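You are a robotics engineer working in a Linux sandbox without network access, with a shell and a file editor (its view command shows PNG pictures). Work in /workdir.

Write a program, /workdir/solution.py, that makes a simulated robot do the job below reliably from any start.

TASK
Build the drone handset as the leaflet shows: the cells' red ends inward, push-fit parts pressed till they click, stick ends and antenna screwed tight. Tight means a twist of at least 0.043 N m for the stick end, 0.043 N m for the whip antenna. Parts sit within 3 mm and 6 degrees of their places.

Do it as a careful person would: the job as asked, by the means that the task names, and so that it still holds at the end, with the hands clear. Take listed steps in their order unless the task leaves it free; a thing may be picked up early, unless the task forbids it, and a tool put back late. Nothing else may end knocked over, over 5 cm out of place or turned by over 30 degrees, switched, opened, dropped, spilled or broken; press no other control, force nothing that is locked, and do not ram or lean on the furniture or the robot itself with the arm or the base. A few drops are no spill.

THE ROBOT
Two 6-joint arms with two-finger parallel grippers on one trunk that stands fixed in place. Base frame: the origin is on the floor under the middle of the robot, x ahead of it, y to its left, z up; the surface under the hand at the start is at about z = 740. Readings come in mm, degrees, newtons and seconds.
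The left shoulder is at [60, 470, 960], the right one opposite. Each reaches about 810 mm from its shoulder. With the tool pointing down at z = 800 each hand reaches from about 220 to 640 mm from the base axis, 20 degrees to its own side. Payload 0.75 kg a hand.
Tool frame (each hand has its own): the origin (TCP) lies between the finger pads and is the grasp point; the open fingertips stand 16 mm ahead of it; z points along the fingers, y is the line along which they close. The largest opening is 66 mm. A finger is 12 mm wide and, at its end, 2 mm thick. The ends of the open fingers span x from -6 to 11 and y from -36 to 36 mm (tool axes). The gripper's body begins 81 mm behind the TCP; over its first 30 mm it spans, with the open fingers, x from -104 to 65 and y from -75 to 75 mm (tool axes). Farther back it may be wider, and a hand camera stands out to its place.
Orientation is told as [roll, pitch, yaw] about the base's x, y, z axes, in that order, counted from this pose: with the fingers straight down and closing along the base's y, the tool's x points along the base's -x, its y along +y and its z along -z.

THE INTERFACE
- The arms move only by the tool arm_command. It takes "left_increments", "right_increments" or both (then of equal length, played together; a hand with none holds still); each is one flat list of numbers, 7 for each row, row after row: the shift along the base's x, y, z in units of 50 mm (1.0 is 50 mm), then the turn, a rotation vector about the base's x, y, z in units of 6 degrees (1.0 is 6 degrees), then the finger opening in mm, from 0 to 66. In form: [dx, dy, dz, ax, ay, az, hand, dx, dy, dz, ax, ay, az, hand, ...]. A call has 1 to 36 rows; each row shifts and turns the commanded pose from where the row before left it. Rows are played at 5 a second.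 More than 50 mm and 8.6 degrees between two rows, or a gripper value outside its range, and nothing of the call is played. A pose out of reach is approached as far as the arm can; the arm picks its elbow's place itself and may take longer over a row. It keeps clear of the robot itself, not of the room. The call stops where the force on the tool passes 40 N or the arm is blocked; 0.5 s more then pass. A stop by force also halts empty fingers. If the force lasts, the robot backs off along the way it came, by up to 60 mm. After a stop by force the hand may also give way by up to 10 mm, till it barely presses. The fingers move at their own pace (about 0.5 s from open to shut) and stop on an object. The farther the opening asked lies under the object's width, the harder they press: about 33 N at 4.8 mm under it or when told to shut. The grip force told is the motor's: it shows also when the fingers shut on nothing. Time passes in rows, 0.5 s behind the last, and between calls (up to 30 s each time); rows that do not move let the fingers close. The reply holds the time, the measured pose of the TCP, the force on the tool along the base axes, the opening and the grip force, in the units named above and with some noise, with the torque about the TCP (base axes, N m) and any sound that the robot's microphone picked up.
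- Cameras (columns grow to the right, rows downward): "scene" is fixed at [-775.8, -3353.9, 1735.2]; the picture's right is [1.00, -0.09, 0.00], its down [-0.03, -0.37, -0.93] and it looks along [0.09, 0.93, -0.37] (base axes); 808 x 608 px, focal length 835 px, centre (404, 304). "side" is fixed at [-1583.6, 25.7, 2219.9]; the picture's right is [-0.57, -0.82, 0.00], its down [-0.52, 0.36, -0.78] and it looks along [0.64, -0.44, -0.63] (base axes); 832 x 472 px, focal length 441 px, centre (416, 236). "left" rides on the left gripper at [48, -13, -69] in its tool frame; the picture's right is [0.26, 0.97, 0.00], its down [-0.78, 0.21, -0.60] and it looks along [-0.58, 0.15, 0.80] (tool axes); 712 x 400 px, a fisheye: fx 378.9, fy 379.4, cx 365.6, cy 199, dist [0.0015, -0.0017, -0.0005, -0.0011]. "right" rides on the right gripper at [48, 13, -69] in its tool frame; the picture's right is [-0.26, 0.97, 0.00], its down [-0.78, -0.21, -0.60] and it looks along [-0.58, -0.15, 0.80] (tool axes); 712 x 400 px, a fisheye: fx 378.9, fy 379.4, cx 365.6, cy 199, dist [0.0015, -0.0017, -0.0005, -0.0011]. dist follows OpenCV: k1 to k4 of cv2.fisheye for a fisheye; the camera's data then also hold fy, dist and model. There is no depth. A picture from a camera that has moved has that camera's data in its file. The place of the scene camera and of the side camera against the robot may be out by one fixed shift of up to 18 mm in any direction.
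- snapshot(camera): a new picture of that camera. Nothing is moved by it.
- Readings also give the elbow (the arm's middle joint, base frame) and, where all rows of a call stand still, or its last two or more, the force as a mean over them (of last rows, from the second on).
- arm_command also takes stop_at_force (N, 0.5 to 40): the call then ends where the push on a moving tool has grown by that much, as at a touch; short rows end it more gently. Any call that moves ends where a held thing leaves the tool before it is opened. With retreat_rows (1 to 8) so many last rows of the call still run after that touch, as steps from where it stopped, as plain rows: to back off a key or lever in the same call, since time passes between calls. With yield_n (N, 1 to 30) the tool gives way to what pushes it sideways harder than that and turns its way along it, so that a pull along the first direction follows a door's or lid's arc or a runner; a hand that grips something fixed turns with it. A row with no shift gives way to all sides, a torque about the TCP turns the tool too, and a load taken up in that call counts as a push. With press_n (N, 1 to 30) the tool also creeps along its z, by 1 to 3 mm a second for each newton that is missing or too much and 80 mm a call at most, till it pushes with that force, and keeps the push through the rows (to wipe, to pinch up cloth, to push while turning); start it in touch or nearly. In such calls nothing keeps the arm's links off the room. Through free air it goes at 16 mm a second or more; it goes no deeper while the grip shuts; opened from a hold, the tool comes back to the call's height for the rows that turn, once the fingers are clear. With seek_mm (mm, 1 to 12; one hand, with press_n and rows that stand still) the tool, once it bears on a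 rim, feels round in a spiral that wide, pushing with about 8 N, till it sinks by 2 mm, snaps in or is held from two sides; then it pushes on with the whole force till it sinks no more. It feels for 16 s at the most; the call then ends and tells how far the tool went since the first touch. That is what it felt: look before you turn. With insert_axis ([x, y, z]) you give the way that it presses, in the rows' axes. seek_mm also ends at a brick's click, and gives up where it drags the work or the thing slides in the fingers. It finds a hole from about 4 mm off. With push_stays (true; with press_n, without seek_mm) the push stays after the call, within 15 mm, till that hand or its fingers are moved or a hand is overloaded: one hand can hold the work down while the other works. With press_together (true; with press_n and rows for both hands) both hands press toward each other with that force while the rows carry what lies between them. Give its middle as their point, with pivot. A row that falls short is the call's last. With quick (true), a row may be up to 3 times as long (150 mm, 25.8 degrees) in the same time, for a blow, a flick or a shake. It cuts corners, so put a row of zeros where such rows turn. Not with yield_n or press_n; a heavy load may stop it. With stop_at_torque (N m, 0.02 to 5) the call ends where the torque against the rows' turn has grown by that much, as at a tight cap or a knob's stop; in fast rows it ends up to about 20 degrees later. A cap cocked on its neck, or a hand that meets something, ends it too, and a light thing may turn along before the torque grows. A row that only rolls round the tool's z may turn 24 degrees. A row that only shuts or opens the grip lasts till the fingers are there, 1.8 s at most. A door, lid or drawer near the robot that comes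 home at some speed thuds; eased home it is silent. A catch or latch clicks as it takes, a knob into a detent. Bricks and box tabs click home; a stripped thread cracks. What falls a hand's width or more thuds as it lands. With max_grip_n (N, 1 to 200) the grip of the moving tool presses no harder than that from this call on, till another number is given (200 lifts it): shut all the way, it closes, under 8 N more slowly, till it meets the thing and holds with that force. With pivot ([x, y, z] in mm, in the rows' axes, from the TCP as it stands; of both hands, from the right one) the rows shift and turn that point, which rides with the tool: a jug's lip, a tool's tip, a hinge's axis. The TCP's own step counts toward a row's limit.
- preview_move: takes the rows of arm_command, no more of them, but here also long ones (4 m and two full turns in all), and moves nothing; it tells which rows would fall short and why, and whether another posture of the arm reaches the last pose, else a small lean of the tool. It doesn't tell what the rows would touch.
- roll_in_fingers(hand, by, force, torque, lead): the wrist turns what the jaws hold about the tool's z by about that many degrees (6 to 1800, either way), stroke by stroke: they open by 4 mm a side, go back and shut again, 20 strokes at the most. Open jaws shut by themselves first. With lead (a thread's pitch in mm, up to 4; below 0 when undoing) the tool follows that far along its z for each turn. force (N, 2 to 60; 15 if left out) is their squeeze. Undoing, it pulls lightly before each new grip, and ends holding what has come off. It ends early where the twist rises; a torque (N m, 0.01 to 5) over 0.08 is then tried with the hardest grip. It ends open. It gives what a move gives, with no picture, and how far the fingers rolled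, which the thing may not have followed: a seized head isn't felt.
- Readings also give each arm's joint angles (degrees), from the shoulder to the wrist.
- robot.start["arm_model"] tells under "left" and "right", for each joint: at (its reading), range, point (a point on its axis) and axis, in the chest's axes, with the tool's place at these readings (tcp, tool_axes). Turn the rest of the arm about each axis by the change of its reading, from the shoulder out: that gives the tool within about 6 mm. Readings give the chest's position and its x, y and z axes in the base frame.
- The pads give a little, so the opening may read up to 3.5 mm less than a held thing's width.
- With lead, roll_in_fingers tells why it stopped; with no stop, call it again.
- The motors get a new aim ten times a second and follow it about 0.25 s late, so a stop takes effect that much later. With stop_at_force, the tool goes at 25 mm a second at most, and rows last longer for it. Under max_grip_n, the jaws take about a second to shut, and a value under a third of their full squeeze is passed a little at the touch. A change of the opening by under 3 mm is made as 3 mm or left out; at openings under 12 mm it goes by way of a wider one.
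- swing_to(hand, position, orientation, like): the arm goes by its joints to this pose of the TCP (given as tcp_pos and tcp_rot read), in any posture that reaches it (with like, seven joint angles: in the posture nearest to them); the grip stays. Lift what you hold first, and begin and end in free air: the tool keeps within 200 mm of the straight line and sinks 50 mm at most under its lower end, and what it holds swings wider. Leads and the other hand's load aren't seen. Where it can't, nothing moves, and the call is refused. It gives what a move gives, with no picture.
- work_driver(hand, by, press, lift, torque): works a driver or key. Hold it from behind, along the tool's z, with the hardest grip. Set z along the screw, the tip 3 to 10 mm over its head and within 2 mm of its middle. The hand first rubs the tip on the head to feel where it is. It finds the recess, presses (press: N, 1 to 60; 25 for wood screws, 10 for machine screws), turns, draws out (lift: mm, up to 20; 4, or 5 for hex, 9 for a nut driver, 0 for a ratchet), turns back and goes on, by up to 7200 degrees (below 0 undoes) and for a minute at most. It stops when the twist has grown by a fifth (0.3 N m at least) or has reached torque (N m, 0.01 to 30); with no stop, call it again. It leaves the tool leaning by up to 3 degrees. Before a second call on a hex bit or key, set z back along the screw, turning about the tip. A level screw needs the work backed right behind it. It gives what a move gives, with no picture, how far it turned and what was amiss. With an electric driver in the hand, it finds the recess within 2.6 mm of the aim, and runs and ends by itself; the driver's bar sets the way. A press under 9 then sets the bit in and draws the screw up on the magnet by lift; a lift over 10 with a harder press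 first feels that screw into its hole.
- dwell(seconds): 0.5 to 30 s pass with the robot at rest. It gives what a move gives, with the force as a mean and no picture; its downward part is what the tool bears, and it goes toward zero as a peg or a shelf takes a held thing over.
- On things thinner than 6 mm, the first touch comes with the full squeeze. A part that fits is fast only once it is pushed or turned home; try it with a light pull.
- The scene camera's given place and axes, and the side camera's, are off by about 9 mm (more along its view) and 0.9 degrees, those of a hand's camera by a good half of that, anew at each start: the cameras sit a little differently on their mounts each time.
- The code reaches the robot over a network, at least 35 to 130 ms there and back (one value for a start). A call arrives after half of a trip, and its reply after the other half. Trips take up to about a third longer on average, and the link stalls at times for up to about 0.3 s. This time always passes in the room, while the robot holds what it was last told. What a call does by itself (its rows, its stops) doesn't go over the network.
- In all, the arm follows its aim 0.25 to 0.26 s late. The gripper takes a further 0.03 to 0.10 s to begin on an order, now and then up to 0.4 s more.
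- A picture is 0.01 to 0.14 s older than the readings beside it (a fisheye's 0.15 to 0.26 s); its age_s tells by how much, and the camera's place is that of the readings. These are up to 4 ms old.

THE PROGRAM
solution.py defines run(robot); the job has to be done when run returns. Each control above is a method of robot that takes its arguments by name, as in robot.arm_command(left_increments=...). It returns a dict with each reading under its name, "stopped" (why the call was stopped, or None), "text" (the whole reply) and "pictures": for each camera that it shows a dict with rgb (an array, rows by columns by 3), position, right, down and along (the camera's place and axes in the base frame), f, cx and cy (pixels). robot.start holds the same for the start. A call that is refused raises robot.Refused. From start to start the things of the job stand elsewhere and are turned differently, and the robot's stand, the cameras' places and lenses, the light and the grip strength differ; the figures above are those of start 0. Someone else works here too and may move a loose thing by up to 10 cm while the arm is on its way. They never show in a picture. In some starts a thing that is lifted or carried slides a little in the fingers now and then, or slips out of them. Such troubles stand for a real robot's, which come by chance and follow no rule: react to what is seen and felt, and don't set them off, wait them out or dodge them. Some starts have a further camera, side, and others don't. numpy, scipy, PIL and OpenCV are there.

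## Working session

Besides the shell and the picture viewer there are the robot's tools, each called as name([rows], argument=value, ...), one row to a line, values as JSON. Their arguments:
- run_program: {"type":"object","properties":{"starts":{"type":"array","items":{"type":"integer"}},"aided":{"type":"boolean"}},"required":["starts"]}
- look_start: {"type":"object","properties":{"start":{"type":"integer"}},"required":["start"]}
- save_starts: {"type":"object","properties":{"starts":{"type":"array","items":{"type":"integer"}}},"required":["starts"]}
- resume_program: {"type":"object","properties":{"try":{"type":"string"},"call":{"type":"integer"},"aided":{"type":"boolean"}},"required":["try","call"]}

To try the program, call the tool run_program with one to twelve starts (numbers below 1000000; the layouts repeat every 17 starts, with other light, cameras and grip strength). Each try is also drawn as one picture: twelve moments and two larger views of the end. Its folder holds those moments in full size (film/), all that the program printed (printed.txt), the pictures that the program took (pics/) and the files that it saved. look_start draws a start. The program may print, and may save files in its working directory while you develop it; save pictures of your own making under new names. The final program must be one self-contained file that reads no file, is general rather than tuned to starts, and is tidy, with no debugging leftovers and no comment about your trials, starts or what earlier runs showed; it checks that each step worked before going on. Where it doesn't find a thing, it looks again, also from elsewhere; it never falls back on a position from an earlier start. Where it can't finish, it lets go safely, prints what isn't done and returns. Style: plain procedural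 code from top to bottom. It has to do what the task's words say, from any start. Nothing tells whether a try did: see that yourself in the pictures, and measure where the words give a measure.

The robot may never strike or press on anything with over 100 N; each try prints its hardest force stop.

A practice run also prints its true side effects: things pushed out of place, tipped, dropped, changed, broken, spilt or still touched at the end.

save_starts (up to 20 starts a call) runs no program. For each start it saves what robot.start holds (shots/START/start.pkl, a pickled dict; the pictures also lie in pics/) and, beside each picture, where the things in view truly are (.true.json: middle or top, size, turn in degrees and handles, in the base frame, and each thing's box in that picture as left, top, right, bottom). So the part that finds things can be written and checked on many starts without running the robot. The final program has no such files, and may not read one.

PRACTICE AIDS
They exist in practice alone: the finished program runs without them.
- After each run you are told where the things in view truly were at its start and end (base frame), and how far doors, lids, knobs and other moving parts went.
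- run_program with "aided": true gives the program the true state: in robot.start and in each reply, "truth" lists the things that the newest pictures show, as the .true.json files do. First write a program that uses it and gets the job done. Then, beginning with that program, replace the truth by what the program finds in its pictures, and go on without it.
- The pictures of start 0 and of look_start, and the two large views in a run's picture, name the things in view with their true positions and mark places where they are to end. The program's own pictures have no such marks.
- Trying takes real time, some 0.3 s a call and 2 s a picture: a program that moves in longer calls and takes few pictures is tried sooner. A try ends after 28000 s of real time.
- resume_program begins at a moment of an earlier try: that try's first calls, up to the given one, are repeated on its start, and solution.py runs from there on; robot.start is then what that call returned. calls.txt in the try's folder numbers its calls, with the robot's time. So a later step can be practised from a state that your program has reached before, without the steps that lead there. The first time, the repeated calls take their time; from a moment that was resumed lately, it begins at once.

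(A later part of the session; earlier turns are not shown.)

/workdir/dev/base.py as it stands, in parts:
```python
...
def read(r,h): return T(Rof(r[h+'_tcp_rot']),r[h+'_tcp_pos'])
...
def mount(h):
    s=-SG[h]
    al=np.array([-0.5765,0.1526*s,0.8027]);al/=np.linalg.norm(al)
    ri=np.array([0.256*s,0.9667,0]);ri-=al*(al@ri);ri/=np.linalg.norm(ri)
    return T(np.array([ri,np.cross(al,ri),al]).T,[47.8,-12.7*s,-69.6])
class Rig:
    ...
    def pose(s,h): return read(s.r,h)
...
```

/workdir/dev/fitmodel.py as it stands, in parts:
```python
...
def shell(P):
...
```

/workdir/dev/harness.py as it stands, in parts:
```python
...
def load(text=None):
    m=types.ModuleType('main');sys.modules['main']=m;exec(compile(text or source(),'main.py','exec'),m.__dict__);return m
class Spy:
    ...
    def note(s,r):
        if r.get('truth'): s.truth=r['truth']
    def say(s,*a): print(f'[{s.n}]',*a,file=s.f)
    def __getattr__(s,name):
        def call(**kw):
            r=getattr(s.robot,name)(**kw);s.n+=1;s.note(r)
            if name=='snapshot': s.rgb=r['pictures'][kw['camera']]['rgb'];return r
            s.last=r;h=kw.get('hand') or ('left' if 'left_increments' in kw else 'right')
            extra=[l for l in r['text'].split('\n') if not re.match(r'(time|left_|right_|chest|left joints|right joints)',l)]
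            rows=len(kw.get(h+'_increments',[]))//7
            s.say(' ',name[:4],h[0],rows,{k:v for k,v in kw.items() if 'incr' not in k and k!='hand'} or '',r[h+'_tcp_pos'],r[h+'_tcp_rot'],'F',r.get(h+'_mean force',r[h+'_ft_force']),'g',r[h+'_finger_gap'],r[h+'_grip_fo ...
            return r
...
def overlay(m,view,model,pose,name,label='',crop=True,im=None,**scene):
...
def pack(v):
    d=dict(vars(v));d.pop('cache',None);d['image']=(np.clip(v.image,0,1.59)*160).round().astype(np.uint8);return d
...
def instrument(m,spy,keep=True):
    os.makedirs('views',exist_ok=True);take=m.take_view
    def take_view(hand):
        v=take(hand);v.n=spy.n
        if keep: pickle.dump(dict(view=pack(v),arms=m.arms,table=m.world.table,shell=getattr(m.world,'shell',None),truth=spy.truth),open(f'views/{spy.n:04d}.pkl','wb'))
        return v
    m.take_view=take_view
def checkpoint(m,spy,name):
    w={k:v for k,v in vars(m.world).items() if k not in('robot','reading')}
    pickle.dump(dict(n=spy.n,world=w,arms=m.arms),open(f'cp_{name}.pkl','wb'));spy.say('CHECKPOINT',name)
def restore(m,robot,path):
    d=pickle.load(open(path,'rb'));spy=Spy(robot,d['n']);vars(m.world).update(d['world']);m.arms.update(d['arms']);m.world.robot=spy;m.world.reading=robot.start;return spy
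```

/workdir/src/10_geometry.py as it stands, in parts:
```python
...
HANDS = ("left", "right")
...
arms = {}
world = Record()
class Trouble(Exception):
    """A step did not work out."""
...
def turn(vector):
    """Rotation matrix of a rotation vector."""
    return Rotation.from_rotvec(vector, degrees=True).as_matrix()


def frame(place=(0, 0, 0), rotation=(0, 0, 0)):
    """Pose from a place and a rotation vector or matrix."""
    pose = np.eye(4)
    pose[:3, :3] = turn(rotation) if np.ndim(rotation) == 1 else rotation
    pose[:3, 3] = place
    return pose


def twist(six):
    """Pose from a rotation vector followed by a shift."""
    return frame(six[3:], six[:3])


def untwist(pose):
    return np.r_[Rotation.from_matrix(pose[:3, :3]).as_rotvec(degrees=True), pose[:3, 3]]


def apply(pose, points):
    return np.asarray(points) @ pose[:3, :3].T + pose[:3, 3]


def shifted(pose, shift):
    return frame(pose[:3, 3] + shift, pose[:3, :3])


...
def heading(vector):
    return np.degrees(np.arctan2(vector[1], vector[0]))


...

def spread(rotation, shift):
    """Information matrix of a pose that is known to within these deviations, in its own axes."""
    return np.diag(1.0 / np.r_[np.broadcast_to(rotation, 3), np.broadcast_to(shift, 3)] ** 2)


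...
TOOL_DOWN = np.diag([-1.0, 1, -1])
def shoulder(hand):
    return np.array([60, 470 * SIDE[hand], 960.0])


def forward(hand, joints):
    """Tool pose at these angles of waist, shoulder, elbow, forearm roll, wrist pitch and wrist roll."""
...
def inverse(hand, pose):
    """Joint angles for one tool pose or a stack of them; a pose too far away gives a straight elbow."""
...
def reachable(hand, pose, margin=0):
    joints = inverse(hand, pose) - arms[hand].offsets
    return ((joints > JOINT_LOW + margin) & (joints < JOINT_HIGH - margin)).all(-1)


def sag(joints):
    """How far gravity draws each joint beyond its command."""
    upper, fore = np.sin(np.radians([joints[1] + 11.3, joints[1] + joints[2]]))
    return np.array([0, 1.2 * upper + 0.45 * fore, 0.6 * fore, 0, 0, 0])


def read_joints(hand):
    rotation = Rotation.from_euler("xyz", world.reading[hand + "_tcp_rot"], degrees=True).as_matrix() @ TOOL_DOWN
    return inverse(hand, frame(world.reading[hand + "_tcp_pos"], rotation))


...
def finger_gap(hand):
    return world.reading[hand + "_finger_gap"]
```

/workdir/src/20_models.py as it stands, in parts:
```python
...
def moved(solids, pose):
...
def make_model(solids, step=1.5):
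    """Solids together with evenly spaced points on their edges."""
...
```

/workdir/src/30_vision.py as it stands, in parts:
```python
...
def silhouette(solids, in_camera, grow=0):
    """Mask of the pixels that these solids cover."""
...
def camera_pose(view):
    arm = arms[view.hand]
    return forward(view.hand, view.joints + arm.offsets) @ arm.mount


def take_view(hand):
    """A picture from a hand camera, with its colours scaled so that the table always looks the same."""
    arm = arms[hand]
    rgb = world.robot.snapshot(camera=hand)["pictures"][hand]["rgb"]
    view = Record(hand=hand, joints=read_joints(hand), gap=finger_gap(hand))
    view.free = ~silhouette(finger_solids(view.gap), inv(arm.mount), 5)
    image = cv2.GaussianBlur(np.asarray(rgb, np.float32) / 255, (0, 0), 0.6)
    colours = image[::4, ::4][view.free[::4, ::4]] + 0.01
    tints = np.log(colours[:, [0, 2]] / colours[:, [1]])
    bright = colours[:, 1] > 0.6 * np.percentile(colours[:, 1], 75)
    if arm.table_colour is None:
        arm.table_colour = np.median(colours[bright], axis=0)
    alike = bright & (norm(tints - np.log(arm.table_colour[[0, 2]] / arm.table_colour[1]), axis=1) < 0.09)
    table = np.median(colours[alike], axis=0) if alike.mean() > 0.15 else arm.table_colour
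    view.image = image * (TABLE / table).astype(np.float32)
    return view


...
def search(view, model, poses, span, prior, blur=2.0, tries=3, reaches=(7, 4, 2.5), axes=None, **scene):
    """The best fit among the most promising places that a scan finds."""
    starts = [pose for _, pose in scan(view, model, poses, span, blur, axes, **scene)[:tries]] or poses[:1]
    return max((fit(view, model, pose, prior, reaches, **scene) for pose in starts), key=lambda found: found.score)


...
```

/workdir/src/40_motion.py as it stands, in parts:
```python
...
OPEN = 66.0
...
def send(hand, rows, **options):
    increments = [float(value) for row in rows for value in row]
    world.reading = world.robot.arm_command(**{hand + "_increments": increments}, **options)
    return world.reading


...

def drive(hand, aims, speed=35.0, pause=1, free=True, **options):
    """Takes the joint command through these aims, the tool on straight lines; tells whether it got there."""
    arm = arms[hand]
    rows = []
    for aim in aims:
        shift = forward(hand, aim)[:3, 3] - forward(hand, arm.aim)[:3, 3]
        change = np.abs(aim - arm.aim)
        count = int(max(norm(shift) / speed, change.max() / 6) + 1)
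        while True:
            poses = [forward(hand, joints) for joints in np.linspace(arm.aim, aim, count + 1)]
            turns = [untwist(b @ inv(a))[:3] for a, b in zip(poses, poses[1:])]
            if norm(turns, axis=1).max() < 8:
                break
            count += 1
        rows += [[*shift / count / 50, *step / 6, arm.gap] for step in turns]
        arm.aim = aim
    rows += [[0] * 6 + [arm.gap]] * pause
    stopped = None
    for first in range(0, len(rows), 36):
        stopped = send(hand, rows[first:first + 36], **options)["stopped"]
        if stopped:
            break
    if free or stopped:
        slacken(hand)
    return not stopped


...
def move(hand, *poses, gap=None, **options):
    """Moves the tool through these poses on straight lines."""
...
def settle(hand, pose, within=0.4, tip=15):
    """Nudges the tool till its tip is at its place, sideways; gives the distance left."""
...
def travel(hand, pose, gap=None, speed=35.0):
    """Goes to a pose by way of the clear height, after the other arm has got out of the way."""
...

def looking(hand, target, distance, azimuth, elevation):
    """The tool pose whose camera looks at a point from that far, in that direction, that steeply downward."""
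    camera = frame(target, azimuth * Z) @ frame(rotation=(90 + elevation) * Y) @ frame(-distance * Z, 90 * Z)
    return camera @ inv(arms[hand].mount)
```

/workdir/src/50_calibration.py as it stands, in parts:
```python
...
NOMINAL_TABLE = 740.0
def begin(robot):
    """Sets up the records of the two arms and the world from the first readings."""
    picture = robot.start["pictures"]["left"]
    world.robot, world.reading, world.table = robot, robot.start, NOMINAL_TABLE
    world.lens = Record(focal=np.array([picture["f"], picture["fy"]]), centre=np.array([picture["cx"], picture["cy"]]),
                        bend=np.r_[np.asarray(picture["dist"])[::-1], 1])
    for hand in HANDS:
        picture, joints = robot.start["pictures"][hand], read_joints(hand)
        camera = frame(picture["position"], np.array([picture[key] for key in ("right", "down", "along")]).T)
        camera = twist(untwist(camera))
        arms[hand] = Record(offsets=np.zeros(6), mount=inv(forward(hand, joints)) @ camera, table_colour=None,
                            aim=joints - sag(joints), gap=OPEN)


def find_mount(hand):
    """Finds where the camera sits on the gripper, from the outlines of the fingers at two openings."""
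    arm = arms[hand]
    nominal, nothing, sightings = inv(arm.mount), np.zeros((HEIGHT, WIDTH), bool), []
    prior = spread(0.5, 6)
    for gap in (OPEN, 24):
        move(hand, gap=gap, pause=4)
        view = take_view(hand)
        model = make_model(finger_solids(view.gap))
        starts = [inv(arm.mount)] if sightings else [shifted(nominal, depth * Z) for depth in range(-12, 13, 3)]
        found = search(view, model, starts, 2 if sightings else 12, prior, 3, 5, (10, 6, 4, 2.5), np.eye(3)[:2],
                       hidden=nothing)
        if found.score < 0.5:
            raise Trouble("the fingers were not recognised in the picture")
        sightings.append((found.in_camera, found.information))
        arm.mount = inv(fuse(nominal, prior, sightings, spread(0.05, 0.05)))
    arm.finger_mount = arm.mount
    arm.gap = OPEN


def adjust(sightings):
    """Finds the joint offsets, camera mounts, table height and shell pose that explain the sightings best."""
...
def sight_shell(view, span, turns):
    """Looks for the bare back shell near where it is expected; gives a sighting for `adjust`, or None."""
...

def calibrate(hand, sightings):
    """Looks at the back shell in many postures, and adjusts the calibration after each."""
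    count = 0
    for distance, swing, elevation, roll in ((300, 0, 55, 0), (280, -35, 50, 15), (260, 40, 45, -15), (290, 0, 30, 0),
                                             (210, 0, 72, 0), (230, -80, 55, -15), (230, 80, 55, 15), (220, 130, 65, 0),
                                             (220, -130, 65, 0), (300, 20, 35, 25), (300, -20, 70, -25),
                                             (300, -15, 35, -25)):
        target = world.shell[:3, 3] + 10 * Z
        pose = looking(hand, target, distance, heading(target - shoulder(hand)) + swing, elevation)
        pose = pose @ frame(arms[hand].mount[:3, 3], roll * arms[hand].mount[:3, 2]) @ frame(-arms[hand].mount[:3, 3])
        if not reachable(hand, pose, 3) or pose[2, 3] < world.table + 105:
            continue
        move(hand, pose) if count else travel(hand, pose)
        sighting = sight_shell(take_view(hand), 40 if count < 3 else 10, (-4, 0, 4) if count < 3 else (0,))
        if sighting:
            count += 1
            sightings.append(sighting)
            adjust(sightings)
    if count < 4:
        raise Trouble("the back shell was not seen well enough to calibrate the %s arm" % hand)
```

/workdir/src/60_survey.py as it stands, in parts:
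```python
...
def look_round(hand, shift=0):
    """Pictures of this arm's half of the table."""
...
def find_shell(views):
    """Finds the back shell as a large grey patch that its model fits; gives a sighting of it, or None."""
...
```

```bash
cd /workdir; python - <<'E'
import re
def sub(p,a,b,cnt=1):
    s=open(p).read();assert a in s,(p,a);open(p,'w').write(s.replace(a,b) if cnt==0 else s.replace(a,b,cnt))
p='src/10_geometry.py';s=open(p).read()
s=s[:s.index("def read_joints")]+'''def note(reading):
    """Takes over the joint angles and finger gaps of a reply, and passes the reply on."""
    for hand in HANDS:
        rotation = Rotation.from_euler("xyz", reading[hand + "_tcp_rot"], degrees=True).as_matrix() @ TOOL_DOWN
        arms[hand].joints = inverse(hand, frame(reading[hand + "_tcp_pos"], rotation))
        arms[hand].gap = reading[hand + "_finger_gap"]
    return reading


def tool_pose(hand):
    """Where the tool truly is."""
    return forward(hand, arms[hand].joints + arms[hand].offsets)


'''
s=s.replace('''def spread(rotation, shift):
    """Information matrix of a pose that is known to within these deviations, in its own axes."""
    return np.diag(1.0 / np.r_[np.broadcast_to(rotation, 3), np.broadcast_to(shift, 3)] ** 2)
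''','''def spread(rotation, shift, pose=np.eye(4)):
    """Information matrix of a pose that is known to within these deviations along the axes that it is told in."""
    scaled = np.kron(np.eye(2), pose[:3, :3]).T / np.r_[np.broadcast_to(rotation, 3), np.broadcast_to(shift, 3)]
    return scaled @ scaled.T
''')
open(p,'w').write(s)
p='src/30_vision.py'
sub(p,'''    rgb = world.robot.snapshot(camera=hand)["pictures"][hand]["rgb"]
    view = Record(hand=hand, joints=read_joints(hand), gap=finger_gap(hand))
''','''    picture = world.robot.snapshot(camera=hand)["pictures"][hand]
    arm.joints = inverse(hand, stated_pose(picture) @ inv(arm.stated_mount))
    view = Record(hand=hand, joints=arm.joints, gap=arm.gap)
''')
sub(p,'np.asarray(rgb, np.float32)','np.asarray(picture["rgb"], np.float32)')
sub(p,'def take_view(hand):','''def stated_pose(picture):
    return twist(untwist(frame(picture["position"], np.array([picture[key] for key in ("right", "down", "along")]).T)))


def take_view(hand):''')
p='src/40_motion.py';s=open(p).read()
s=s.replace("read_joints(hand)","arms[hand].joints").replace("arm.gap","arm.opening").replace("joints = arms[hand].joints\n    lead","joints = arm.joints\n    lead")
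s=s.replace('''    world.reading = world.robot.arm_command(**{hand + "_increments": increments}, **options)
    return world.reading
''','''    return note(world.robot.arm_command(**{hand + "_increments": increments}, **options))
''').replace("speed=35.0, pause=1","speed=35.0, pause=2")
open(p,'w').write(s)
p='src/50_calibration.py';s=open(p).read()
old=s[s.index("    world.robot, world.reading"):s.index("def find_mount")]
s=s.replace(old,'''    world.robot, world.table = robot, NOMINAL_TABLE
    world.lens = Record(focal=np.array([picture["f"], picture["fy"]]), centre=np.array([picture["cx"], picture["cy"]]),
                        bend=np.r_[np.asarray(picture["dist"])[::-1], 1])
    arms.update({hand: Record(offsets=np.zeros(6), table_colour=None, opening=OPEN) for hand in HANDS})
    note(robot.start)
    for hand, arm in arms.items():
        arm.mount = arm.stated_mount = inv(tool_pose(hand)) @ stated_pose(robot.start["pictures"][hand])
        arm.aim = arm.joints - sag(arm.joints)


''').replace("    arm.gap = OPEN\n","    arm.opening = OPEN\n")
open(p,'w').write(s)
p='dev/harness.py'
sub(p,"m.world.reading=robot.start;return spy","m.note(robot.start);return spy")
sub(p,"('left' if 'left_increments' in kw else 'right')","('right' if 'right_increments' in kw else 'left')")
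E
grep -n "finger_gap\|read_joints\|world.reading" src/*.py
cat > solution.py <<'E'
import sys;sys.path.insert(0,'/workdir/dev')
from harness import *
def run(robot):
    m=load();spy=Spy(robot);instrument(m,spy);t=time.process_time()
    m.begin(spy);views=[]
    for h in m.HANDS: m.find_mount(h)
    for h in ('right','left'): views+=m.look_round(h)
    s=[m.find_shell(views)]
    m.adjust(s)
    for h in ('left','right'): m.calibrate(h,s)
    R=np.array([m.untwist(m.inv(m.camera_pose(v)@f.in_camera)@m.world.shell) for v,f,w in s])
    print(len(s),'rms',np.sqrt((R**2).mean(0)),'table',round(m.world.table,1),m.world.shell[:2,3],round(m.heading(m.world.shell[:,0]),1),'cpu',round(time.process_time()-t))
    print(*[m.arms[h].offsets for h in m.HANDS])
    pickle.dump([pack(v) for v in views+[x[0] for x in s[1:]]],open('survey.pkl','wb'));checkpoint(m,spy,'cal')
E
```

```text
src/10_geometry.py:132:        arms[hand].gap = reading[hand + "_finger_gap"]
```

run_program(starts=[7,0,1,2,3,4])

```text
start 7: the program ran to its end; ended at 135 s after 74 calls; force stops 0; side effects: none; picture: runs/012_start7/film.png
truly, at the start (base frame, mm): main board middle [394.0, 436.0, 746.0], turned -144.0 degrees; round speaker middle [273.0, -37.0, 745.0], turned 30.0 degrees; round cell middle [320.0, 149.0, 749.0], turned -119.0 degrees; stick gimbal middle [317.0, 53.0, 763.0], turned -159.0 degrees; round cell middle [403.0, -203.0, 749.0], turned -37.0 degrees; stick gimbal middle [346.0, 259.0, 763.0], turned 135.0 degrees; radio module middle [325.0, -197.0, 747.0], turned 167.0 degrees; cooling fan middle [363.0, -24.0, 744.0], turned -95.0 degrees; display middle [435.0, -285.0, 750.0], turned 35.0 degrees; stick end middle [655.0, 151.0, 746.0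], turned -162.0 degrees; trim knob middle [745.0, -260.0, 747.0], turned 111.0 degrees; stick end middle [622.0, -61.0, 746.0], turned 104.0 degrees; trim knob middle [324.0, -46.0, 747.0], turned 142.0 degrees; toggle switch middle [316.0, -290.0, 747.0], turned -22.0 degrees; toggle switch middle [551.0, -131.0, 749.0], turned 137.0 degrees; toggle switch middle [543.0, -161.0, 749.0], turned -180.0 degrees
truly, at the end (base frame, mm): main board middle [394.0, 436.0, 746.0], turned -144.0 degrees; round speaker middle [273.0, -37.0, 745.0], turned 30.0 degrees; round cell middle [320.0, 149.0, 749.0], turned -119.0 degrees; stick gimbal middle [317.0, 53.0, 763.0], turned -159.0 degrees; round cell middle [403.0, -203.0, 749.0], turned -37.0 degrees; stick gimbal middle [346.0, 259.0, 763.0], turned 135.0 degrees; radio module middle [325.0, -197.0, 747.0], turned 167.0 degrees; cooling fan middle [363.0, -24.0, 744.0], turned -95.0 degrees; display middle [435.0, -285.0, 750.0], turned 35.0 degrees; stick end middle [655.0, 151.0, 746.0], turned -162.0 degrees; trim knob middle [745.0, -260.0, 747.0], turned 111.0 degrees; stick end middle [622.0, -61.0, 746.0], turned 104.0 degrees; trim knob middle [324.0, -46.0, 747.0], turned 142.0 degrees; toggle switch middle [316.0, -290.0, 747.0], turned -22.0 degrees; toggle switch middle [551.0, -131.0, 749.0], turned 137.0 degrees; toggle switch middle [543.0, -161.0, 749.0], turned -180.0 degrees
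18 rms [0.14 0.15 0.09 0.31 0.33 0.62] table 738.1 [452.66  76.45] -89.0 cpu 21
[-0.26 -0.14  0.51  3.27  2.87 -3.16] [ 1.58  0.3   0.14 -1.35 -1.51  1.57]

start 0: the program crashed; ended at 127 s after 70 calls; force stops 0; side effects: none; picture: runs/012_start0/film.png
truly, at the start (base frame, mm): main board middle [421.0, 426.0, 746.0], turned 0.0 degrees; round speaker middle [618.0, -272.0, 745.0], turned 94.0 degrees; round cell middle [297.0, 37.0, 749.0], turned -15.0 degrees; stick gimbal middle [301.0, 244.0, 763.0], turned 25.0 degrees; round cell middle [418.0, -312.0, 749.0], turned -152.0 degrees; stick gimbal middle [453.0, 294.0, 763.0], turned 137.0 degrees; radio module middle [348.0, -215.0, 747.0], turned 148.0 degrees; cooling fan middle [309.0, -163.0, 744.0], turned 69.0 degrees; display middle [315.0, 105.0, 750.0], turned -74.0 degrees; stick end middle [469.0, -6.0, 746.0], turned 66.0 degrees; trim knob middle [276.0, -219.0, 747.0], turned -139.0 degrees; stick end middle [531.0, -123.0, 746.0], turned 154.0 degrees; trim knob middle [587.0, 44.0, 747.0], turned -115.0 degrees; toggle switch middle [369.0, -132.0, 747.0], turned -133.0 degrees; toggle switch middle [426.0, -168.0, 747.0], turned 70.0 degrees; toggle switch middle [545.0, 263.0, 747.0], turned 115.0 degrees
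truly, at the end (base frame, mm): main board middle [421.0, 426.0, 746.0], turned 0.0 degrees; round speaker middle [618.0, -272.0, 745.0], turned 94.0 degrees; round cell middle [297.0, 37.0, 749.0], turned -15.0 degrees; stick gimbal middle [301.0, 244.0, 763.0], turned 25.0 degrees; round cell middle [418.0, -312.0, 749.0], turned -152.0 degrees; stick gimbal middle [453.0, 294.0, 763.0], turned 137.0 degrees; radio module middle [348.0, -215.0, 747.0], turned 148.0 degrees; display middle [315.0, 105.0, 750.0], turned -74.0 degrees; stick end middle [469.0, -6.0, 746.0], turned 66.0 degrees; stick end middle [531.0, -123.0, 746.0], turned 154.0 degrees; trim knob middle [587.0, 44.0, 747.0], turned -115.0 degrees; toggle switch middle [369.0, -132.0, 747.0], turned -133.0 degrees; toggle switch middle [426.0, -168.0, 747.0], turned 70.0 degrees; toggle switch middle [545.0, 263.0, 747.0], turned 115.0 degrees; toggle switch middle [562.0, -260.0, 747.0], turned 25.0 degrees; handset front shell middle [594.0, 465.0, 755.0], turned 28.0 degrees
Traceback (most recent call last):
  File "solution.py", line 10, in run
    for h in ('left','right'): m.calibrate(h,s)
                               ~~~~~~~~~~~^^^^^
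  File "main.py", line 728, in calibrate
main.Trouble: the back shell was not seen well enough to calibrate the right arm

start 1: the program ran to its end; ended at 91 s after 57 calls; force stops 0; side effects: none; picture: runs/012_start1/film.png
truly, at the start (base frame, mm): main board middle [374.0, 482.0, 746.0], turned -11.0 degrees; round speaker middle [691.0, -284.0, 745.0], turned -31.0 degrees; round cell middle [380.0, 150.0, 749.0], turned 60.0 degrees; stick gimbal middle [480.0, 434.0, 763.0], turned 31.0 degrees; round cell middle [409.0, -235.0, 757.0], turned -108.0 degrees; stick gimbal middle [389.0, 286.0, 763.0], turned -8.0 degrees; radio module middle [364.0, 47.0, 747.0], turned 93.0 degrees; cooling fan middle [405.0, -241.0, 744.0], turned -25.0 degrees; display middle [466.0, -227.0, 750.0], turned 55.0 degrees; stick end middle [470.0, -329.0, 746.0], turned -44.0 degrees; trim knob middle [682.0, -120.0, 747.0], turned -171.0 degrees; stick end middle [730.0, -230.0, 746.0], turned 10.0 degrees; trim knob middle [570.0, -338.0, 747.0], turned -154.0 degrees; toggle switch middle [652.0, -38.0, 747.0], turned -156.0 degrees; toggle switch middle [425.0, -69.0, 747.0], turned 103.0 degrees; toggle switch middle [642.0, 55.0, 747.0], turned -148.0 degrees
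truly, at the end (base frame, mm): main board middle [374.0, 482.0, 746.0], turned -11.0 degrees; round speaker middle [691.0, -284.0, 745.0], turned -31.0 degrees; round cell middle [380.0, 150.0, 749.0], turned 60.0 degrees; stick gimbal middle [480.0, 434.0, 763.0], turned 31.0 degrees; round cell middle [409.0, -235.0, 757.0], turned -108.0 degrees; stick gimbal middle [389.0, 286.0, 763.0], turned -8.0 degrees; radio module middle [364.0, 47.0, 747.0], turned 93.0 degrees; display middle [466.0, -227.0, 750.0], turned 55.0 degrees; trim knob middle [682.0, -120.0, 747.0], turned -171.0 degrees; stick end middle [730.0, -230.0, 746.0], turned 10.0 degrees; trim knob middle [570.0, -338.0, 747.0], turned -154.0 degrees; toggle switch middle [652.0, -38.0, 747.0], turned -156.0 degrees; toggle switch middle [425.0, -69.0, 747.0], turned 103.0 degrees; toggle switch middle [642.0, 55.0, 747.0], turned -148.0 degrees; toggle switch middle [355.0, -83.0, 747.0], turned -108.0 degrees; handset front shell middle [635.0, 355.0, 755.0], turned -2.0 degrees
10 rms [0.13 0.07 0.06 0.35 0.32 0.27] table 738.4 [506.99  69.82] -90.3 cpu 15
[-1.31  0.23  0.13  3.04 -0.14 -0.12] [ 1.19  0.61 -0.76 -3.06  1.22 -3.16]

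start 2: the program ran to its end; ended at 98 s after 61 calls; force stops 0; side effects: none; picture: runs/012_start2/film.png
truly, at the start (base frame, mm): main board middle [467.0, 473.0, 746.0], turned 71.0 degrees; round speaker middle [476.0, -357.0, 745.0], turned 165.0 degrees; round cell middle [383.0, 69.0, 749.0], turned 57.0 degrees; stick gimbal middle [356.0, 218.0, 763.0], turned 19.0 degrees; round cell middle [349.0, 146.0, 749.0], turned -35.0 degrees; stick gimbal middle [346.0, 317.0, 763.0], turned -111.0 degrees; radio module middle [476.0, -269.0, 747.0], turned -142.0 degrees; cooling fan middle [330.0, -189.0, 744.0], turned -83.0 degrees; display middle [707.0, -261.0, 750.0], turned -75.0 degrees; stick end middle [403.0, 128.0, 746.0], turned 148.0 degrees; trim knob middle [465.0, -80.0, 747.0], turned 51.0 degrees; stick end middle [579.0, -229.0, 746.0], turned -14.0 degrees; trim knob middle [415.0, -293.0, 747.0], turned -52.0 degrees; toggle switch middle [335.0, -177.0, 756.0], turned 97.0 degrees; toggle switch middle [326.0, -87.0, 747.0], turned -116.0 degrees; toggle switch middle [407.0, -150.0, 747.0], turned -35.0 degrees
truly, at the end (base frame, mm): main board middle [467.0, 473.0, 746.0], turned 71.0 degrees; round speaker middle [476.0, -357.0, 745.0], turned 165.0 degrees; round cell middle [383.0, 69.0, 749.0], turned 57.0 degrees; stick gimbal middle [356.0, 218.0, 763.0], turned 19.0 degrees; round cell middle [349.0, 146.0, 749.0], turned -35.0 degrees; stick gimbal middle [346.0, 317.0, 763.0], turned -111.0 degrees; radio module middle [476.0, -269.0, 747.0], turned -142.0 degrees; display middle [707.0, -261.0, 750.0], turned -75.0 degrees; stick end middle [403.0, 128.0, 746.0], turned 148.0 degrees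; trim knob middle [465.0, -80.0, 747.0], turned 51.0 degrees; stick end middle [579.0, -229.0, 746.0], turned -14.0 degrees; toggle switch middle [326.0, -87.0, 747.0], turned -116.0 degrees; toggle switch middle [407.0, -150.0, 747.0], turned -35.0 degrees; toggle switch middle [481.0, -183.0, 747.0], turned -125.0 degrees; handset front shell middle [548.0, 306.0, 755.0], turned -74.0 degrees; whip antenna middle [545.0, -284.0, 786.0], turned -90.0 degrees
12 rms [0.13 0.17 0.08 0.35 0.22 0.34] table 739.1 [508.63  70.77] -89.9 cpu 18
[-0.39  0.18  0.04  0.96 -0.23  1.3 ] [ 0.61  0.24 -0.29 -0.72 -0.47 -0.74]

start 3: the program ran to its end; ended at 133 s after 72 calls; force stops 0; side effects: none; picture: runs/012_start3/film.png
truly, at the start (base frame, mm): main board middle [524.0, 270.0, 746.0], turned -48.0 degrees; round speaker middle [349.0, 49.0, 745.0], turned -91.0 degrees; round cell middle [380.0, -222.0, 749.0], turned 117.0 degrees; stick gimbal middle [425.0, 231.0, 763.0], turned -72.0 degrees; round cell middle [633.0, 156.0, 749.0], turned 107.0 degrees; stick gimbal middle [329.0, 276.0, 763.0], turned 9.0 degrees; radio module middle [561.0, 141.0, 747.0], turned -80.0 degrees; cooling fan middle [434.0, -203.0, 744.0], turned -134.0 degrees; display middle [269.0, -131.0, 750.0], turned -78.0 degrees; stick end middle [594.0, -33.0, 746.0], turned 147.0 degrees; trim knob middle [455.0, -312.0, 747.0], turned -44.0 degrees; stick end middle [360.0, 16.0, 746.0], turned 83.0 degrees; trim knob middle [346.0, -300.0, 747.0], turned 57.0 degrees; toggle switch middle [564.0, 86.0, 747.0], turned 44.0 degrees; toggle switch middle [680.0, -276.0, 747.0], turned -87.0 degrees; toggle switch middle [591.0, 33.0, 747.0], turned 167.0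 degrees
truly, at the end (base frame, mm): main board middle [524.0, 270.0, 746.0], turned -48.0 degrees; round speaker middle [349.0, 49.0, 745.0], turned -91.0 degrees; round cell middle [380.0, -222.0, 749.0], turned 117.0 degrees; stick gimbal middle [425.0, 231.0, 763.0], turned -72.0 degrees; round cell middle [633.0, 156.0, 749.0], turned 107.0 degrees; stick gimbal middle [329.0, 276.0, 763.0], turned 9.0 degrees; radio module middle [561.0, 141.0, 747.0], turned -80.0 degrees; cooling fan middle [434.0, -203.0, 744.0], turned -134.0 degrees; display middle [269.0, -131.0, 750.0], turned -78.0 degrees; stick end middle [594.0, -33.0, 746.0], turned 147.0 degrees; trim knob middle [455.0, -312.0, 747.0], turned -44.0 degrees; stick end middle [360.0, 16.0, 746.0], turned 83.0 degrees; toggle switch middle [564.0, 86.0, 747.0], turned 44.0 degrees; toggle switch middle [680.0, -276.0, 747.0], turned -87.0 degrees; toggle switch middle [591.0, 33.0, 747.0], turned 167.0 degrees; toggle switch middle [481.0, -364.0, 747.0], turned 34.0 degrees
17 rms [0.2  0.14 0.06 0.26 0.25 0.24] table 740.1 [461.34  65.99] -90.3 cpu 20
[ 0.39  0.21 -0.57 -1.94  0.01  3.61] [-0.4   0.05 -0.2  -0.07  1.31  3.18]

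start 4: the program ran to its end; ended at 137 s after 74 calls; force stops 0; side effects: none; picture: runs/012_start4/film.png
truly, at the start (base frame, mm): main board middle [309.0, 141.0, 746.0], turned -148.0 degrees; round speaker middle [282.0, -304.0, 745.0], turned -131.0 degrees; round cell middle [281.0, -244.0, 749.0], turned 95.0 degrees; stick gimbal middle [622.0, 26.0, 763.0], turned 6.0 degrees; round cell middle [401.0, -232.0, 749.0], turned -39.0 degrees; stick gimbal middle [335.0, 303.0, 763.0], turned -79.0 degrees; radio module middle [338.0, -330.0, 747.0], turned -172.0 degrees; cooling fan middle [334.0, -275.0, 744.0], turned -140.0 degrees; display middle [422.0, -374.0, 750.0], turned 82.0 degrees; stick end middle [348.0, -201.0, 746.0], turned 75.0 degrees; trim knob middle [510.0, -346.0, 747.0], turned -69.0 degrees; stick end middle [604.0, -30.0, 746.0], turned -166.0 degrees; trim knob middle [663.0, -138.0, 747.0], turned 139.0 degrees; toggle switch middle [600.0, -358.0, 747.0], turned -154.0 degrees; toggle switch middle [270.0, -151.0, 747.0], turned -35.0 degrees; toggle switch middle [716.0, -183.0, 747.0], turned -152.0 degrees
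truly, at the end (base frame, mm): main board middle [309.0, 141.0, 746.0], turned -148.0 degrees; round cell middle [281.0, -244.0, 749.0], turned 95.0 degrees; stick gimbal middle [622.0, 26.0, 763.0], turned 6.0 degrees; round cell middle [401.0, -232.0, 749.0], turned -39.0 degrees; stick gimbal middle [335.0, 303.0, 763.0], turned -79.0 degrees; display middle [422.0, -374.0, 750.0], turned 82.0 degrees; stick end middle [348.0, -201.0, 746.0], turned 75.0 degrees; trim knob middle [510.0, -346.0, 747.0], turned -69.0 degrees; stick end middle [604.0, -30.0, 746.0], turned -166.0 degrees; trim knob middle [663.0, -138.0, 747.0], turned 139.0 degrees; toggle switch middle [600.0, -358.0, 747.0], turned -154.0 degrees; toggle switch middle [270.0, -151.0, 747.0], turned -35.0 degrees; toggle switch middle [716.0, -183.0, 747.0], turned -152.0 degrees; toggle switch middle [404.0, -309.0, 747.0], turned 36.0 degrees; handset front shell middle [567.0, 393.0, 755.0], turned 52.0 degrees; whip antenna middle [489.0, -285.0, 786.0], turned -98.0 degrees
18 rms [0.17 0.1  0.09 0.38 0.35 0.36] table 738.6 [462.54  71.82] -89.5 cpu 21
[ 1.42  0.18 -0.13 -2.78  0.1  -1.12] [-1.3  -0.33  0.51  4.34 -1.86 -0.34]
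```

```bash
cd /workdir; python - <<'E'
p='src/50_calibration.py';s=open(p).read()
old=s[s.index("def calibrate"):]
new='''def calibrate(hand, sightings):
    """Looks at the back shell in many postures, and adjusts the calibration after each."""
    count = 0
    for nearest, swing, elevation, roll in ((300, 0, 50, 0), (260, -35, 45, 15), (240, 40, 45, -15), (250, 0, 30, 0),
                                            (200, 0, 72, 0), (200, -80, 55, -15), (200, 80, 55, 15), (200, 130, 65, 0),
                                            (200, -130, 65, 0), (280, 20, 35, 25), (300, -20, 65, -25),
                                            (280, -15, 35, -25)):
        target = world.shell[:3, 3] + 10 * Z
        poses = [looking(hand, target, distance, heading(target - shoulder(hand)) + swing, elevation, roll)
                 for distance in range(nearest, 420, 20)]
        poses = [pose for pose in poses if reachable(hand, pose, 3) and pose[2, 3] > world.table + 105]
        if not poses:
            continue
        move(hand, poses[0]) if count else travel(hand, poses[0])
        sighting = sight_shell(take_view(hand), 40 if count < 3 else 10, (-4, 0, 4) if count < 3 else (0,))
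        if sighting:
            count += 1
            sightings.append(sighting)
            adjust(sightings)
    if count < 3:
        raise Trouble("the back shell was not seen well enough to calibrate the %s arm" % hand)


'''
open(p,'w').write(s.replace(old,new))
p='src/40_motion.py';s=open(p).read()
s=s.replace("azimuth, elevation):","azimuth, elevation, roll=0):").replace("frame(-distance * Z, 90 * Z)","frame(-distance * Z, (90 + roll) * Z)")
open(p,'w').write(s)
E
cat > solution.py <<'E'
import sys;sys.path.insert(0,'/workdir/dev')
from harness import *
def run(robot):
    m=load();spy=restore(m,robot,'/workdir/runs/012_start7/cp_cal.pkl');instrument(m,spy)
    globals().update({k:v for k,v in vars(m).items() if not k.startswith('__')})
    h='left'
    g=world.shell@frame((-90.45,3,24),90*Z)@frame(rotation=TOOL_DOWN)
    travel(h,shifted(g,50*Z),gap=20)
    v=take_view(h);s=sight_shell(v,10,(0,))
    seen=camera_pose(v)@s[1].in_camera;print('shell',s[1].score,untwist(inv(world.shell)@seen))
    move(h,g,speed=15,pause=3)
    move(h,gap=0,pause=5,max_grip_n=200)
    held=inv(tool_pose(h))@world.shell
    to=shifted(g,(3,160,0))
    move(h,to,speed=12,pause=3);world.shell=tool_pose(h)@held
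    move(h,gap=20,pause=4)
    move(h,shifted(to,70*Z),gap=66,pause=4)
    v=take_view(h);s=sight_shell(v,40,(-8,-4,0,4,8))
    seen=camera_pose(v)@s[1].in_camera;print('shell',s[1].score,untwist(inv(world.shell)@seen));world.shell=frame((*seen[:2,3],world.table),heading(seen[:,0])*Z)
    for h,x,y in (('left',450,70),('left',300,400),('left',500,520),('right',450,-20),('right',270,-150)):
        p=frame((x,y,world.table+15+8),turn(heading(np.array([x,y,0])-shoulder(h))*Z)@TOOL_DOWN)
        if not reachable(h,p): p=p@frame(15*Z)@frame(rotation=15*Y)@frame(-15*Z); print('tilt',reachable(h,p))
        travel(h,p,gap=0);o=[]
        for k in range(6):
            p=shifted(p,-3*Z);move(h,p,free=False,pause=1);o.append(round(apply(tool_pose(h),(4,0,15))[2],1))
        print(h,x,y,world.table.round(1),np.array(o),spy.last[h+'_ft_force'])
        move(h,shifted(p,60*Z))
    checkpoint(m,spy,'moved')
E
```

```text
(no output)
```

resume_program(try="012_start7", call=74)

```text
start 7: the program ran to its end; ended at 220 s after 50 calls; force stops 2, the hardest at 49 N; side effects: none; picture: runs/013_start7/film.png
truly, at the start (base frame, mm): main board middle [394.0, 436.0, 746.0], turned -144.0 degrees; round speaker middle [273.0, -37.0, 745.0], turned 30.0 degrees; round cell middle [320.0, 149.0, 749.0], turned -119.0 degrees; stick gimbal middle [317.0, 53.0, 763.0], turned -159.0 degrees; round cell middle [403.0, -203.0, 749.0], turned -37.0 degrees; stick gimbal middle [346.0, 259.0, 763.0], turned 135.0 degrees; radio module middle [325.0, -197.0, 747.0], turned 167.0 degrees; cooling fan middle [363.0, -24.0, 744.0], turned -95.0 degrees; display middle [435.0, -285.0, 750.0], turned 35.0 degrees; stick end middle [655.0, 151.0, 746.0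], turned -162.0 degrees; trim knob middle [745.0, -260.0, 747.0], turned 111.0 degrees; stick end middle [622.0, -61.0, 746.0], turned 104.0 degrees; trim knob middle [324.0, -46.0, 747.0], turned 142.0 degrees; toggle switch middle [316.0, -290.0, 747.0], turned -22.0 degrees; toggle switch middle [551.0, -131.0, 749.0], turned 137.0 degrees; toggle switch middle [543.0, -161.0, 749.0], turned -180.0 degrees
truly, at the end (base frame, mm): main board middle [394.0, 436.0, 746.0], turned -144.0 degrees; round speaker middle [273.0, -37.0, 745.0], turned 30.0 degrees; round cell middle [320.0, 149.0, 749.0], turned -119.0 degrees; stick gimbal middle [317.0, 53.0, 763.0], turned -159.0 degrees; round cell middle [403.0, -203.0, 749.0], turned -37.0 degrees; stick gimbal middle [346.0, 259.0, 763.0], turned 135.0 degrees; radio module middle [325.0, -197.0, 747.0], turned 167.0 degrees; display middle [435.0, -285.0, 750.0], turned 35.0 degrees; stick end middle [655.0, 151.0, 746.0], turned -162.0 degrees; trim knob middle [745.0, -260.0, 747.0], turned 111.0 degrees; stick end middle [622.0, -61.0, 746.0], turned 104.0 degrees; toggle switch middle [316.0, -290.0, 747.0], turned -22.0 degrees; toggle switch middle [652.0, -235.0, 747.0], turned 153.0 degrees; handset front shell middle [581.0, 398.0, 755.0], turned -108.0 degrees; whip antenna middle [495.0, -284.0, 786.0], turned -90.0 degrees; cell rest middle [370.0, -110.0, 746.0], turned -90.0 degrees
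shell 0.5752209589260704 [ 0.43  0.01  0.12  0.04  0.38 -0.34]
shell 0.508773292444907 [ 0.45  0.05  0.16 -0.83  0.56 -0.72]
left 450 70 738.1 [742.6 739.1 738.9 738.8 738.7 738.7] [-11.5, 12.9, 15.4]
left 300 400 738.1 [743.1 740.3 739.6 739.3 739.9 739.8] [-3.6, 0.3, 3.9]
left 500 520 738.1 [741.3 739.5 739.3 739.1 738.8 738.7] [-13.7, -1.1, 22.5]
right 450 -20 738.1 [743.5 741.1 737.6 738.5 737.8 737.7] [-6.3, -6.9, 9.1]
right 270 -150 738.1 [743.4 740.5 738.5 738.5 738.5 738.4] [-5.8, -8.8, 24.4]
```

```bash
cd /workdir; sed -n '8,60p' runs/013_start7/trace.txt | cut -c1-250 | sed 's/ arm_//'
```

```text
[84]   l 17  [454.6, 57.2, 764.6] [-2.9, -3.6, -46.8] F [1.05, -2.15, 2.4] g 0.0 22.6 t 160.5  
[85]   l 2  [453.9, 59.1, 759.2] [-2.7, -3.0, -46.8] F [-12.0, 11.1, 2.4] g 0.0 23.3 t 161.4  
[86]   l 2  [453.8, 58.9, 755.7] [-2.7, -2.9, -46.8] F [-11.7, 11.3, 4.0] g 0.0 22.9 t 162.4  
[87]   l 2  [454.6, 58.4, 755.5] [-2.7, -3.1, -46.8] F [1.2, -0.4, 6.3] g 0.0 22.8 t 163.3  
[88]   l 2  [454.7, 58.3, 755.4] [-2.7, -3.2, -46.8] F [4.3, -3.8, 10.9] g 0.0 22.8 t 164.3  
[89]   l 2  [454.6, 58.4, 755.3] [-2.7, -3.2, -46.8] F [-5.7, 5.6, 12.8] g 0.0 23.0 t 165.2  
[90]   l 2  [454.6, 58.4, 755.3] [-2.7, -3.2, -46.8] F [-11.5, 12.9, 15.4] g 0.0 23.3 t 166.2  
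[91]   l 5  [451.3, 59.9, 802.7] [-2.9, -3.0, -47.0] F [3.87, -4.22, -4.07] g 0.0 22.8 t 167.7  
[92]   l 25  [312.2, 393.3, 764.2] [-1.1, -3.3, -15.9] F [1.25, 0.0, 2.83] g 0.0 23.2 t 173.3  
[93]   l 2  [310.4, 393.8, 758.8] [-1.0, -2.8, -15.9] F [-5.4, 1.1, 3.5] g 0.0 22.9 t 174.2  
[94]   l 2  [311.1, 393.7, 755.9] [-1.0, -2.7, -15.9] F [-5.8, 0.1, 4.1] g 0.0 22.8 t 175.2  
[95]   l 2  [311.7, 394.2, 755.3] [-1.0, -2.9, -15.9] F [-3.6, 0.1, 17.9] g 0.0 22.5 t 176.1  
[96]   l 2  [311.9, 394.3, 755.0] [-1.0, -2.9, -15.9] F [-7.7, 0.8, 31.3] g 0.0 23.5 t 177.1  
[97]   l 2  [313.1, 395.6, 755.7] [-0.9, -3.3, -16.0] F [1.0, 1.4, 1.8] g 0.0 0.0 t 178.2 stopped in row 2 (left hand): the force on the tool passed its limit at 40 N (the readings are from after the stop); the commanded pose is now the measured
[98]   l 2  [313.4, 395.2, 755.6] [-0.9, -3.4, -16.0] F [-3.6, 0.3, 3.9] g 0.0 0.0 t 179.2 stopped in row 2 (left hand): the force on the tool passed its limit at 49 N (the readings are from after the stop); the commanded pose is now the measure
[99]   l 5  [312.7, 391.6, 807.7] [-1.5, -3.9, -16.0] F [-1.29, 1.31, -5.26] g 0.0 0.0 t 180.8  stops so far: 2, the hardest at 49 N
[100]   l 17  [513.6, 516.4, 763.3] [-2.3, -4.0, 5.8] F [1.96, 0.52, 2.72] g 0.0 0.0 t 184.8  stops so far: 2, the hardest at 49 N
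[101]   l 2  [510.3, 515.9, 757.5] [-2.3, -2.7, 6.1] F [-8.8, -0.7, 2.9] g 0.0 0.0 t 185.7  stops so far: 2, the hardest at 49 N
[102]   l 2  [511.5, 516.5, 755.8] [-2.2, -3.0, 6.1] F [-7.1, -0.7, 3.2] g 0.0 0.0 t 186.7  stops so far: 2, the hardest at 49 N
[103]   l 2  [511.7, 516.5, 755.6] [-2.2, -3.0, 6.0] F [-11.4, -0.9, 7.5] g 0.0 0.1 t 187.6  stops so far: 2, the hardest at 49 N
[104]   l 2  [511.8, 516.5, 755.3] [-2.2, -3.0, 6.0] F [-13.5, -0.6, 13.3] g 0.0 0.1 t 188.6  stops so far: 2, the hardest at 49 N
[105]   l 2  [512.1, 516.3, 755.0] [-2.2, -3.0, 6.0] F [-16.4, -0.8, 18.5] g 0.0 0.0 t 189.5  stops so far: 2, the hardest at 49 N
[106]   l 2  [512.2, 516.4, 754.9] [-2.2, -3.0, 6.0] F [-13.7, -1.1, 22.5] g 0.0 0.0 t 190.5  stops so far: 2, the hardest at 49 N
[107]   l 5  [510.9, 515.8, 804.3] [-2.4, -2.6, 6.0] F [-0.66, 0.63, -5.24] g 0.0 0.0 t 192.0  stops so far: 2, the hardest at 49 N
[108]   l 11  [301.7, 440.3, 990.1] [-3.3, -3.3, -1.6] F [5.9, 0.6, 1.8] g 0.0 0.0 t 194.8  stops so far: 2, the hardest at 49 N
[109]   r 24  [453.4, -33.9, 761.8] [1.4, 1.7, 48.9] F [-11.5, -12.31, 2.22] g 0.0 23.4 t 200.1  stops so far: 2, the hardest at 49 N
[110]   r 2  [456.9, -30.0, 762.4] [1.4, 0.8, 48.9] F [-13.7, -14.1, 2.7] g 0.0 24.0 t 201.1  stops so far: 2, the hardest at 49 N
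[111]   r 2  [456.9, -30.1, 760.0] [1.4, 0.9, 48.9] F [-12.9, -13.5, 2.7] g 0.0 23.9 t 202.0  stops so far: 2, the hardest at 49 N
[112]   r 2  [457.4, -30.2, 756.5] [1.2, 1.1, 48.9] F [3.0, 3.3, 4.8] g 0.0 23.6 t 203.0  stops so far: 2, the hardest at 49 N
[113]   r 2  [457.4, -30.3, 757.4] [1.2, 1.2, 48.9] F [-10.4, -10.8, 1.0] g 0.0 24.0 t 203.9  stops so far: 2, the hardest at 49 N
[114]   r 2  [458.2, -29.4, 756.7] [1.2, 0.5, 48.9] F [-11.2, -13.3, 4.1] g 0.0 23.4 t 204.9  stops so far: 2, the hardest at 49 N
[115]   r 2  [458.3, -29.3, 756.6] [1.3, 0.7, 48.9] F [-6.3, -6.9, 9.1] g 0.0 23.4 t 205.8  stops so far: 2, the hardest at 49 N
[116]   r 5  [457.9, -29.5, 807.0] [1.4, 0.9, 49.0] F [3.72, 4.39, -4.11] g 0.0 23.8 t 207.4  stops so far: 2, the hardest at 49 N
[117]   r 23  [275.4, -157.4, 764.7] [0.9, 0.8, 55.5] F [0.79, 0.85, 2.69] g 0.0 23.4 t 212.6  stops so far: 2, the hardest at 49 N
[118]   r 2  [275.7, -157.1, 760.9] [0.9, 1.1, 55.7] F [-2.3, -4.0, 3.6] g 0.0 23.7 t 213.5  stops so far: 2, the hardest at 49 N
[119]   r 2  [277.0, -156.0, 758.0] [0.7, 0.7, 55.7] F [0.9, -0.1, 3.5] g 0.0 23.7 t 214.5  stops so far: 2, the hardest at 49 N
[120]   r 2  [276.9, -156.3, 756.0] [0.7, 0.6, 55.6] F [1.1, 0.8, 6.5] g 0.0 23.2 t 215.4  stops so far: 2, the hardest at 49 N
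[121]   r 2  [276.9, -156.3, 756.0] [0.7, 0.6, 55.6] F [-4.0, -7.2, 14.2] g 0.0 23.4 t 216.4  stops so far: 2, the hardest at 49 N
[122]   r 2  [277.0, -156.3, 756.0] [0.7, 0.7, 55.7] F [-4.8, -9.0, 19.4] g 0.0 23.8 t 217.3  stops so far: 2, the hardest at 49 N
[123]   r 2  [277.0, -156.3, 755.9] [0.7, 0.7, 55.7] F [-5.8, -8.8, 24.4] g 0.0 23.4 t 218.3  stops so far: 2, the hardest at 49 N
[124]   r 5  [275.1, -156.2, 808.6] [1.1, 1.1, 55.8] F [-0.44, -0.34, -4.8] g 0.0 23.6 t 219.8  stops so far: 2, the hardest at 49 N
[124] CHECKPOINT moved
```

```bash
cd /workdir; cat > dev/mech.py <<'E'
# quick mechanics helpers, executed inside the main module
SEATS={'main board':(0,6,FLOOR,0),'display':(0,-10,FLOOR+8.1,0),'radio module':(0,24.8,FLOOR+8.1,0),'fan':(0,24.8,FLOOR+18.1,0),'speaker':(0,-50,FLOOR,0)}
def flat(p): return frame((*p[:2,3],world.table),heading(p[:,0])*Z)
def locate(h,kind,pose,turns=(0,),span=10,name=None):
    v=take_view(h);c=camera_pose(v)
    poses=[inv(c)@frame(pose[:3,3],turn(a*Z)@pose[:3,:3]) for a in turns]
    f=search(v,MODELS[kind],poses,span,spread((.7,.7,10),(10,10,1),pose),2,6,(8,4,2.5))
    if name: overlay(m,v,MODELS[kind],f.in_camera,name)
    p=c@f.in_camera;spy.say('locate',kind,round(f.score,2),untwist(inv(pose)@p));return p
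def take(h,kind,pose,yaw,tip,width,turns=(0,)):
    def grip(pose): return pose@frame((0,0,tip+15),yaw*Z)@frame(rotation=TOOL_DOWN)@frame(-2*X)
    travel(h,shifted(grip(pose),50*Z),gap=OPEN)
    p=locate(h,kind,pose,turns,name=f'loc{spy.n}.jpg')
    g=grip(p)
    if (g[:3,0]@grip(pose)[:3,0])<0: yaw+=180;g=grip(p)
    move(h,shifted(g,18*Z),gap=width+14);spy.say('settle',settle(h,shifted(g,18*Z),.7))
    move(h,g,speed=10);spy.say('at',untwist(inv(g)@tool_pose(h)))
    move(h,gap=0,pause=4,max_grip_n=200)
    held=inv(tool_pose(h))@p;spy.say('held',untwist(inv(inv(g)@p)@held),arms[h].gap)
    want=inv(g)@p;held=frame((held[0,3],want[1,3],held[2,3]),want[:3,:3])
    move(h,shifted(g,70*Z))
    v=take_view(h);f=fit(v,MODELS[kind],inv(arms[h].mount)@held,spread((1,2,1),(1.5,.4,1),held),(10,6,4,2.5))
    overlay(m,v,MODELS[kind],f.in_camera,f'held{spy.n}.jpg')
    new=arms[h].mount@f.in_camera;spy.say('inhand',round(f.score,2),untwist(new@inv(held)));return new
def hover(h,kind,held,seat,fitted,height,off=np.eye(4)):
    solids=list(SOLIDS['back shell'])
    for k,s in fitted: solids+=moved(SOLIDS[k],s)
    model=make_model(solids,2)
    for it in range(4):
        goal=world.shell@seat@off@frame(height*Z)@inv(held)
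        if it==0: move(h,goal,speed=15)
        settle(h,goal,.25)
        v=take_view(h);c=camera_pose(v)
        part=inv(arms[h].mount)@held;sh=inv(c)@world.shell
        hid=~v.free|silhouette(SOLIDS[kind],part,3)
        fs=fit(v,model,sh,spread((.5,.5,1),(2,2,1)),(10,6,4,2.5),hidden=hid)
        fp=fit(v,MODELS[kind],part,spread((.7,1,.7),(.7,.3,.5),held),(5,3,2.5),others=moved(solids,inv(part)@fs.in_camera))
        world.shell=c@fs.in_camera;held=arms[h].mount@fp.in_camera
        err=untwist(inv(fs.in_camera@seat@off)@fp.in_camera)
        spy.say('hover',round(fs.score,2),round(fp.score,2),'err',err,'dshell',untwist(inv(sh)@fs.in_camera),'dpart',untwist(inv(part)@fp.in_camera))
        im=overlay(m,v,model,fs.in_camera,None,hidden=hid);overlay(m,v,MODELS[kind],fp.in_camera,f'hov{spy.n}.jpg',im=im)
        if norm(err[3:5])<.35 and abs(err[2])<.6: break
    return held
def report(h,held,seat,tag): spy.say(tag,untwist(inv(world.shell@seat)@tool_pose(h)@held))
E
cat >> dev/harness.py <<'E'
def extra(m,spy,path):
    m.m=m;m.spy=spy;m.overlay=overlay;exec(compile(open(path).read(),path,'exec'),m.__dict__)
E
cat > solution.py <<'E'
import sys;sys.path.insert(0,'/workdir/dev')
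from harness import *
def run(robot):
    m=load();spy=restore(m,robot,'/workdir/runs/013_start7/cp_moved.pkl');instrument(m,spy);extra(m,spy,'/workdir/dev/mech.py')
    globals().update({k:v for k,v in vars(m).items() if not k.startswith('__')})
    h='left';kind='main board'
    held=take(h,kind,frame((394,436,world.table),-144*Z),90,3,44,(0,180))
    seat=frame((0,6,FLOOR))
    goal=world.shell@seat@frame(55*Z)@inv(held);print(inverse(h,goal))
    move(h,goal)
    held=hover(h,kind,held,seat,[],12)
    held=hover(h,kind,held,seat,[],4)
    world.held=held;checkpoint(m,spy,'hover')
    send(h,[[0]*7]*10,press_n=15);report(h,held,seat,'pressed')
    send(h,[[0]*7]*10,press_n=25);report(h,held,seat,'pressed')
    v=take_view(h);overlay(m,v,MODELS[kind],inv(camera_pose(v))@world.shell@seat,'end.jpg')
E
```

```text
(no output)
```

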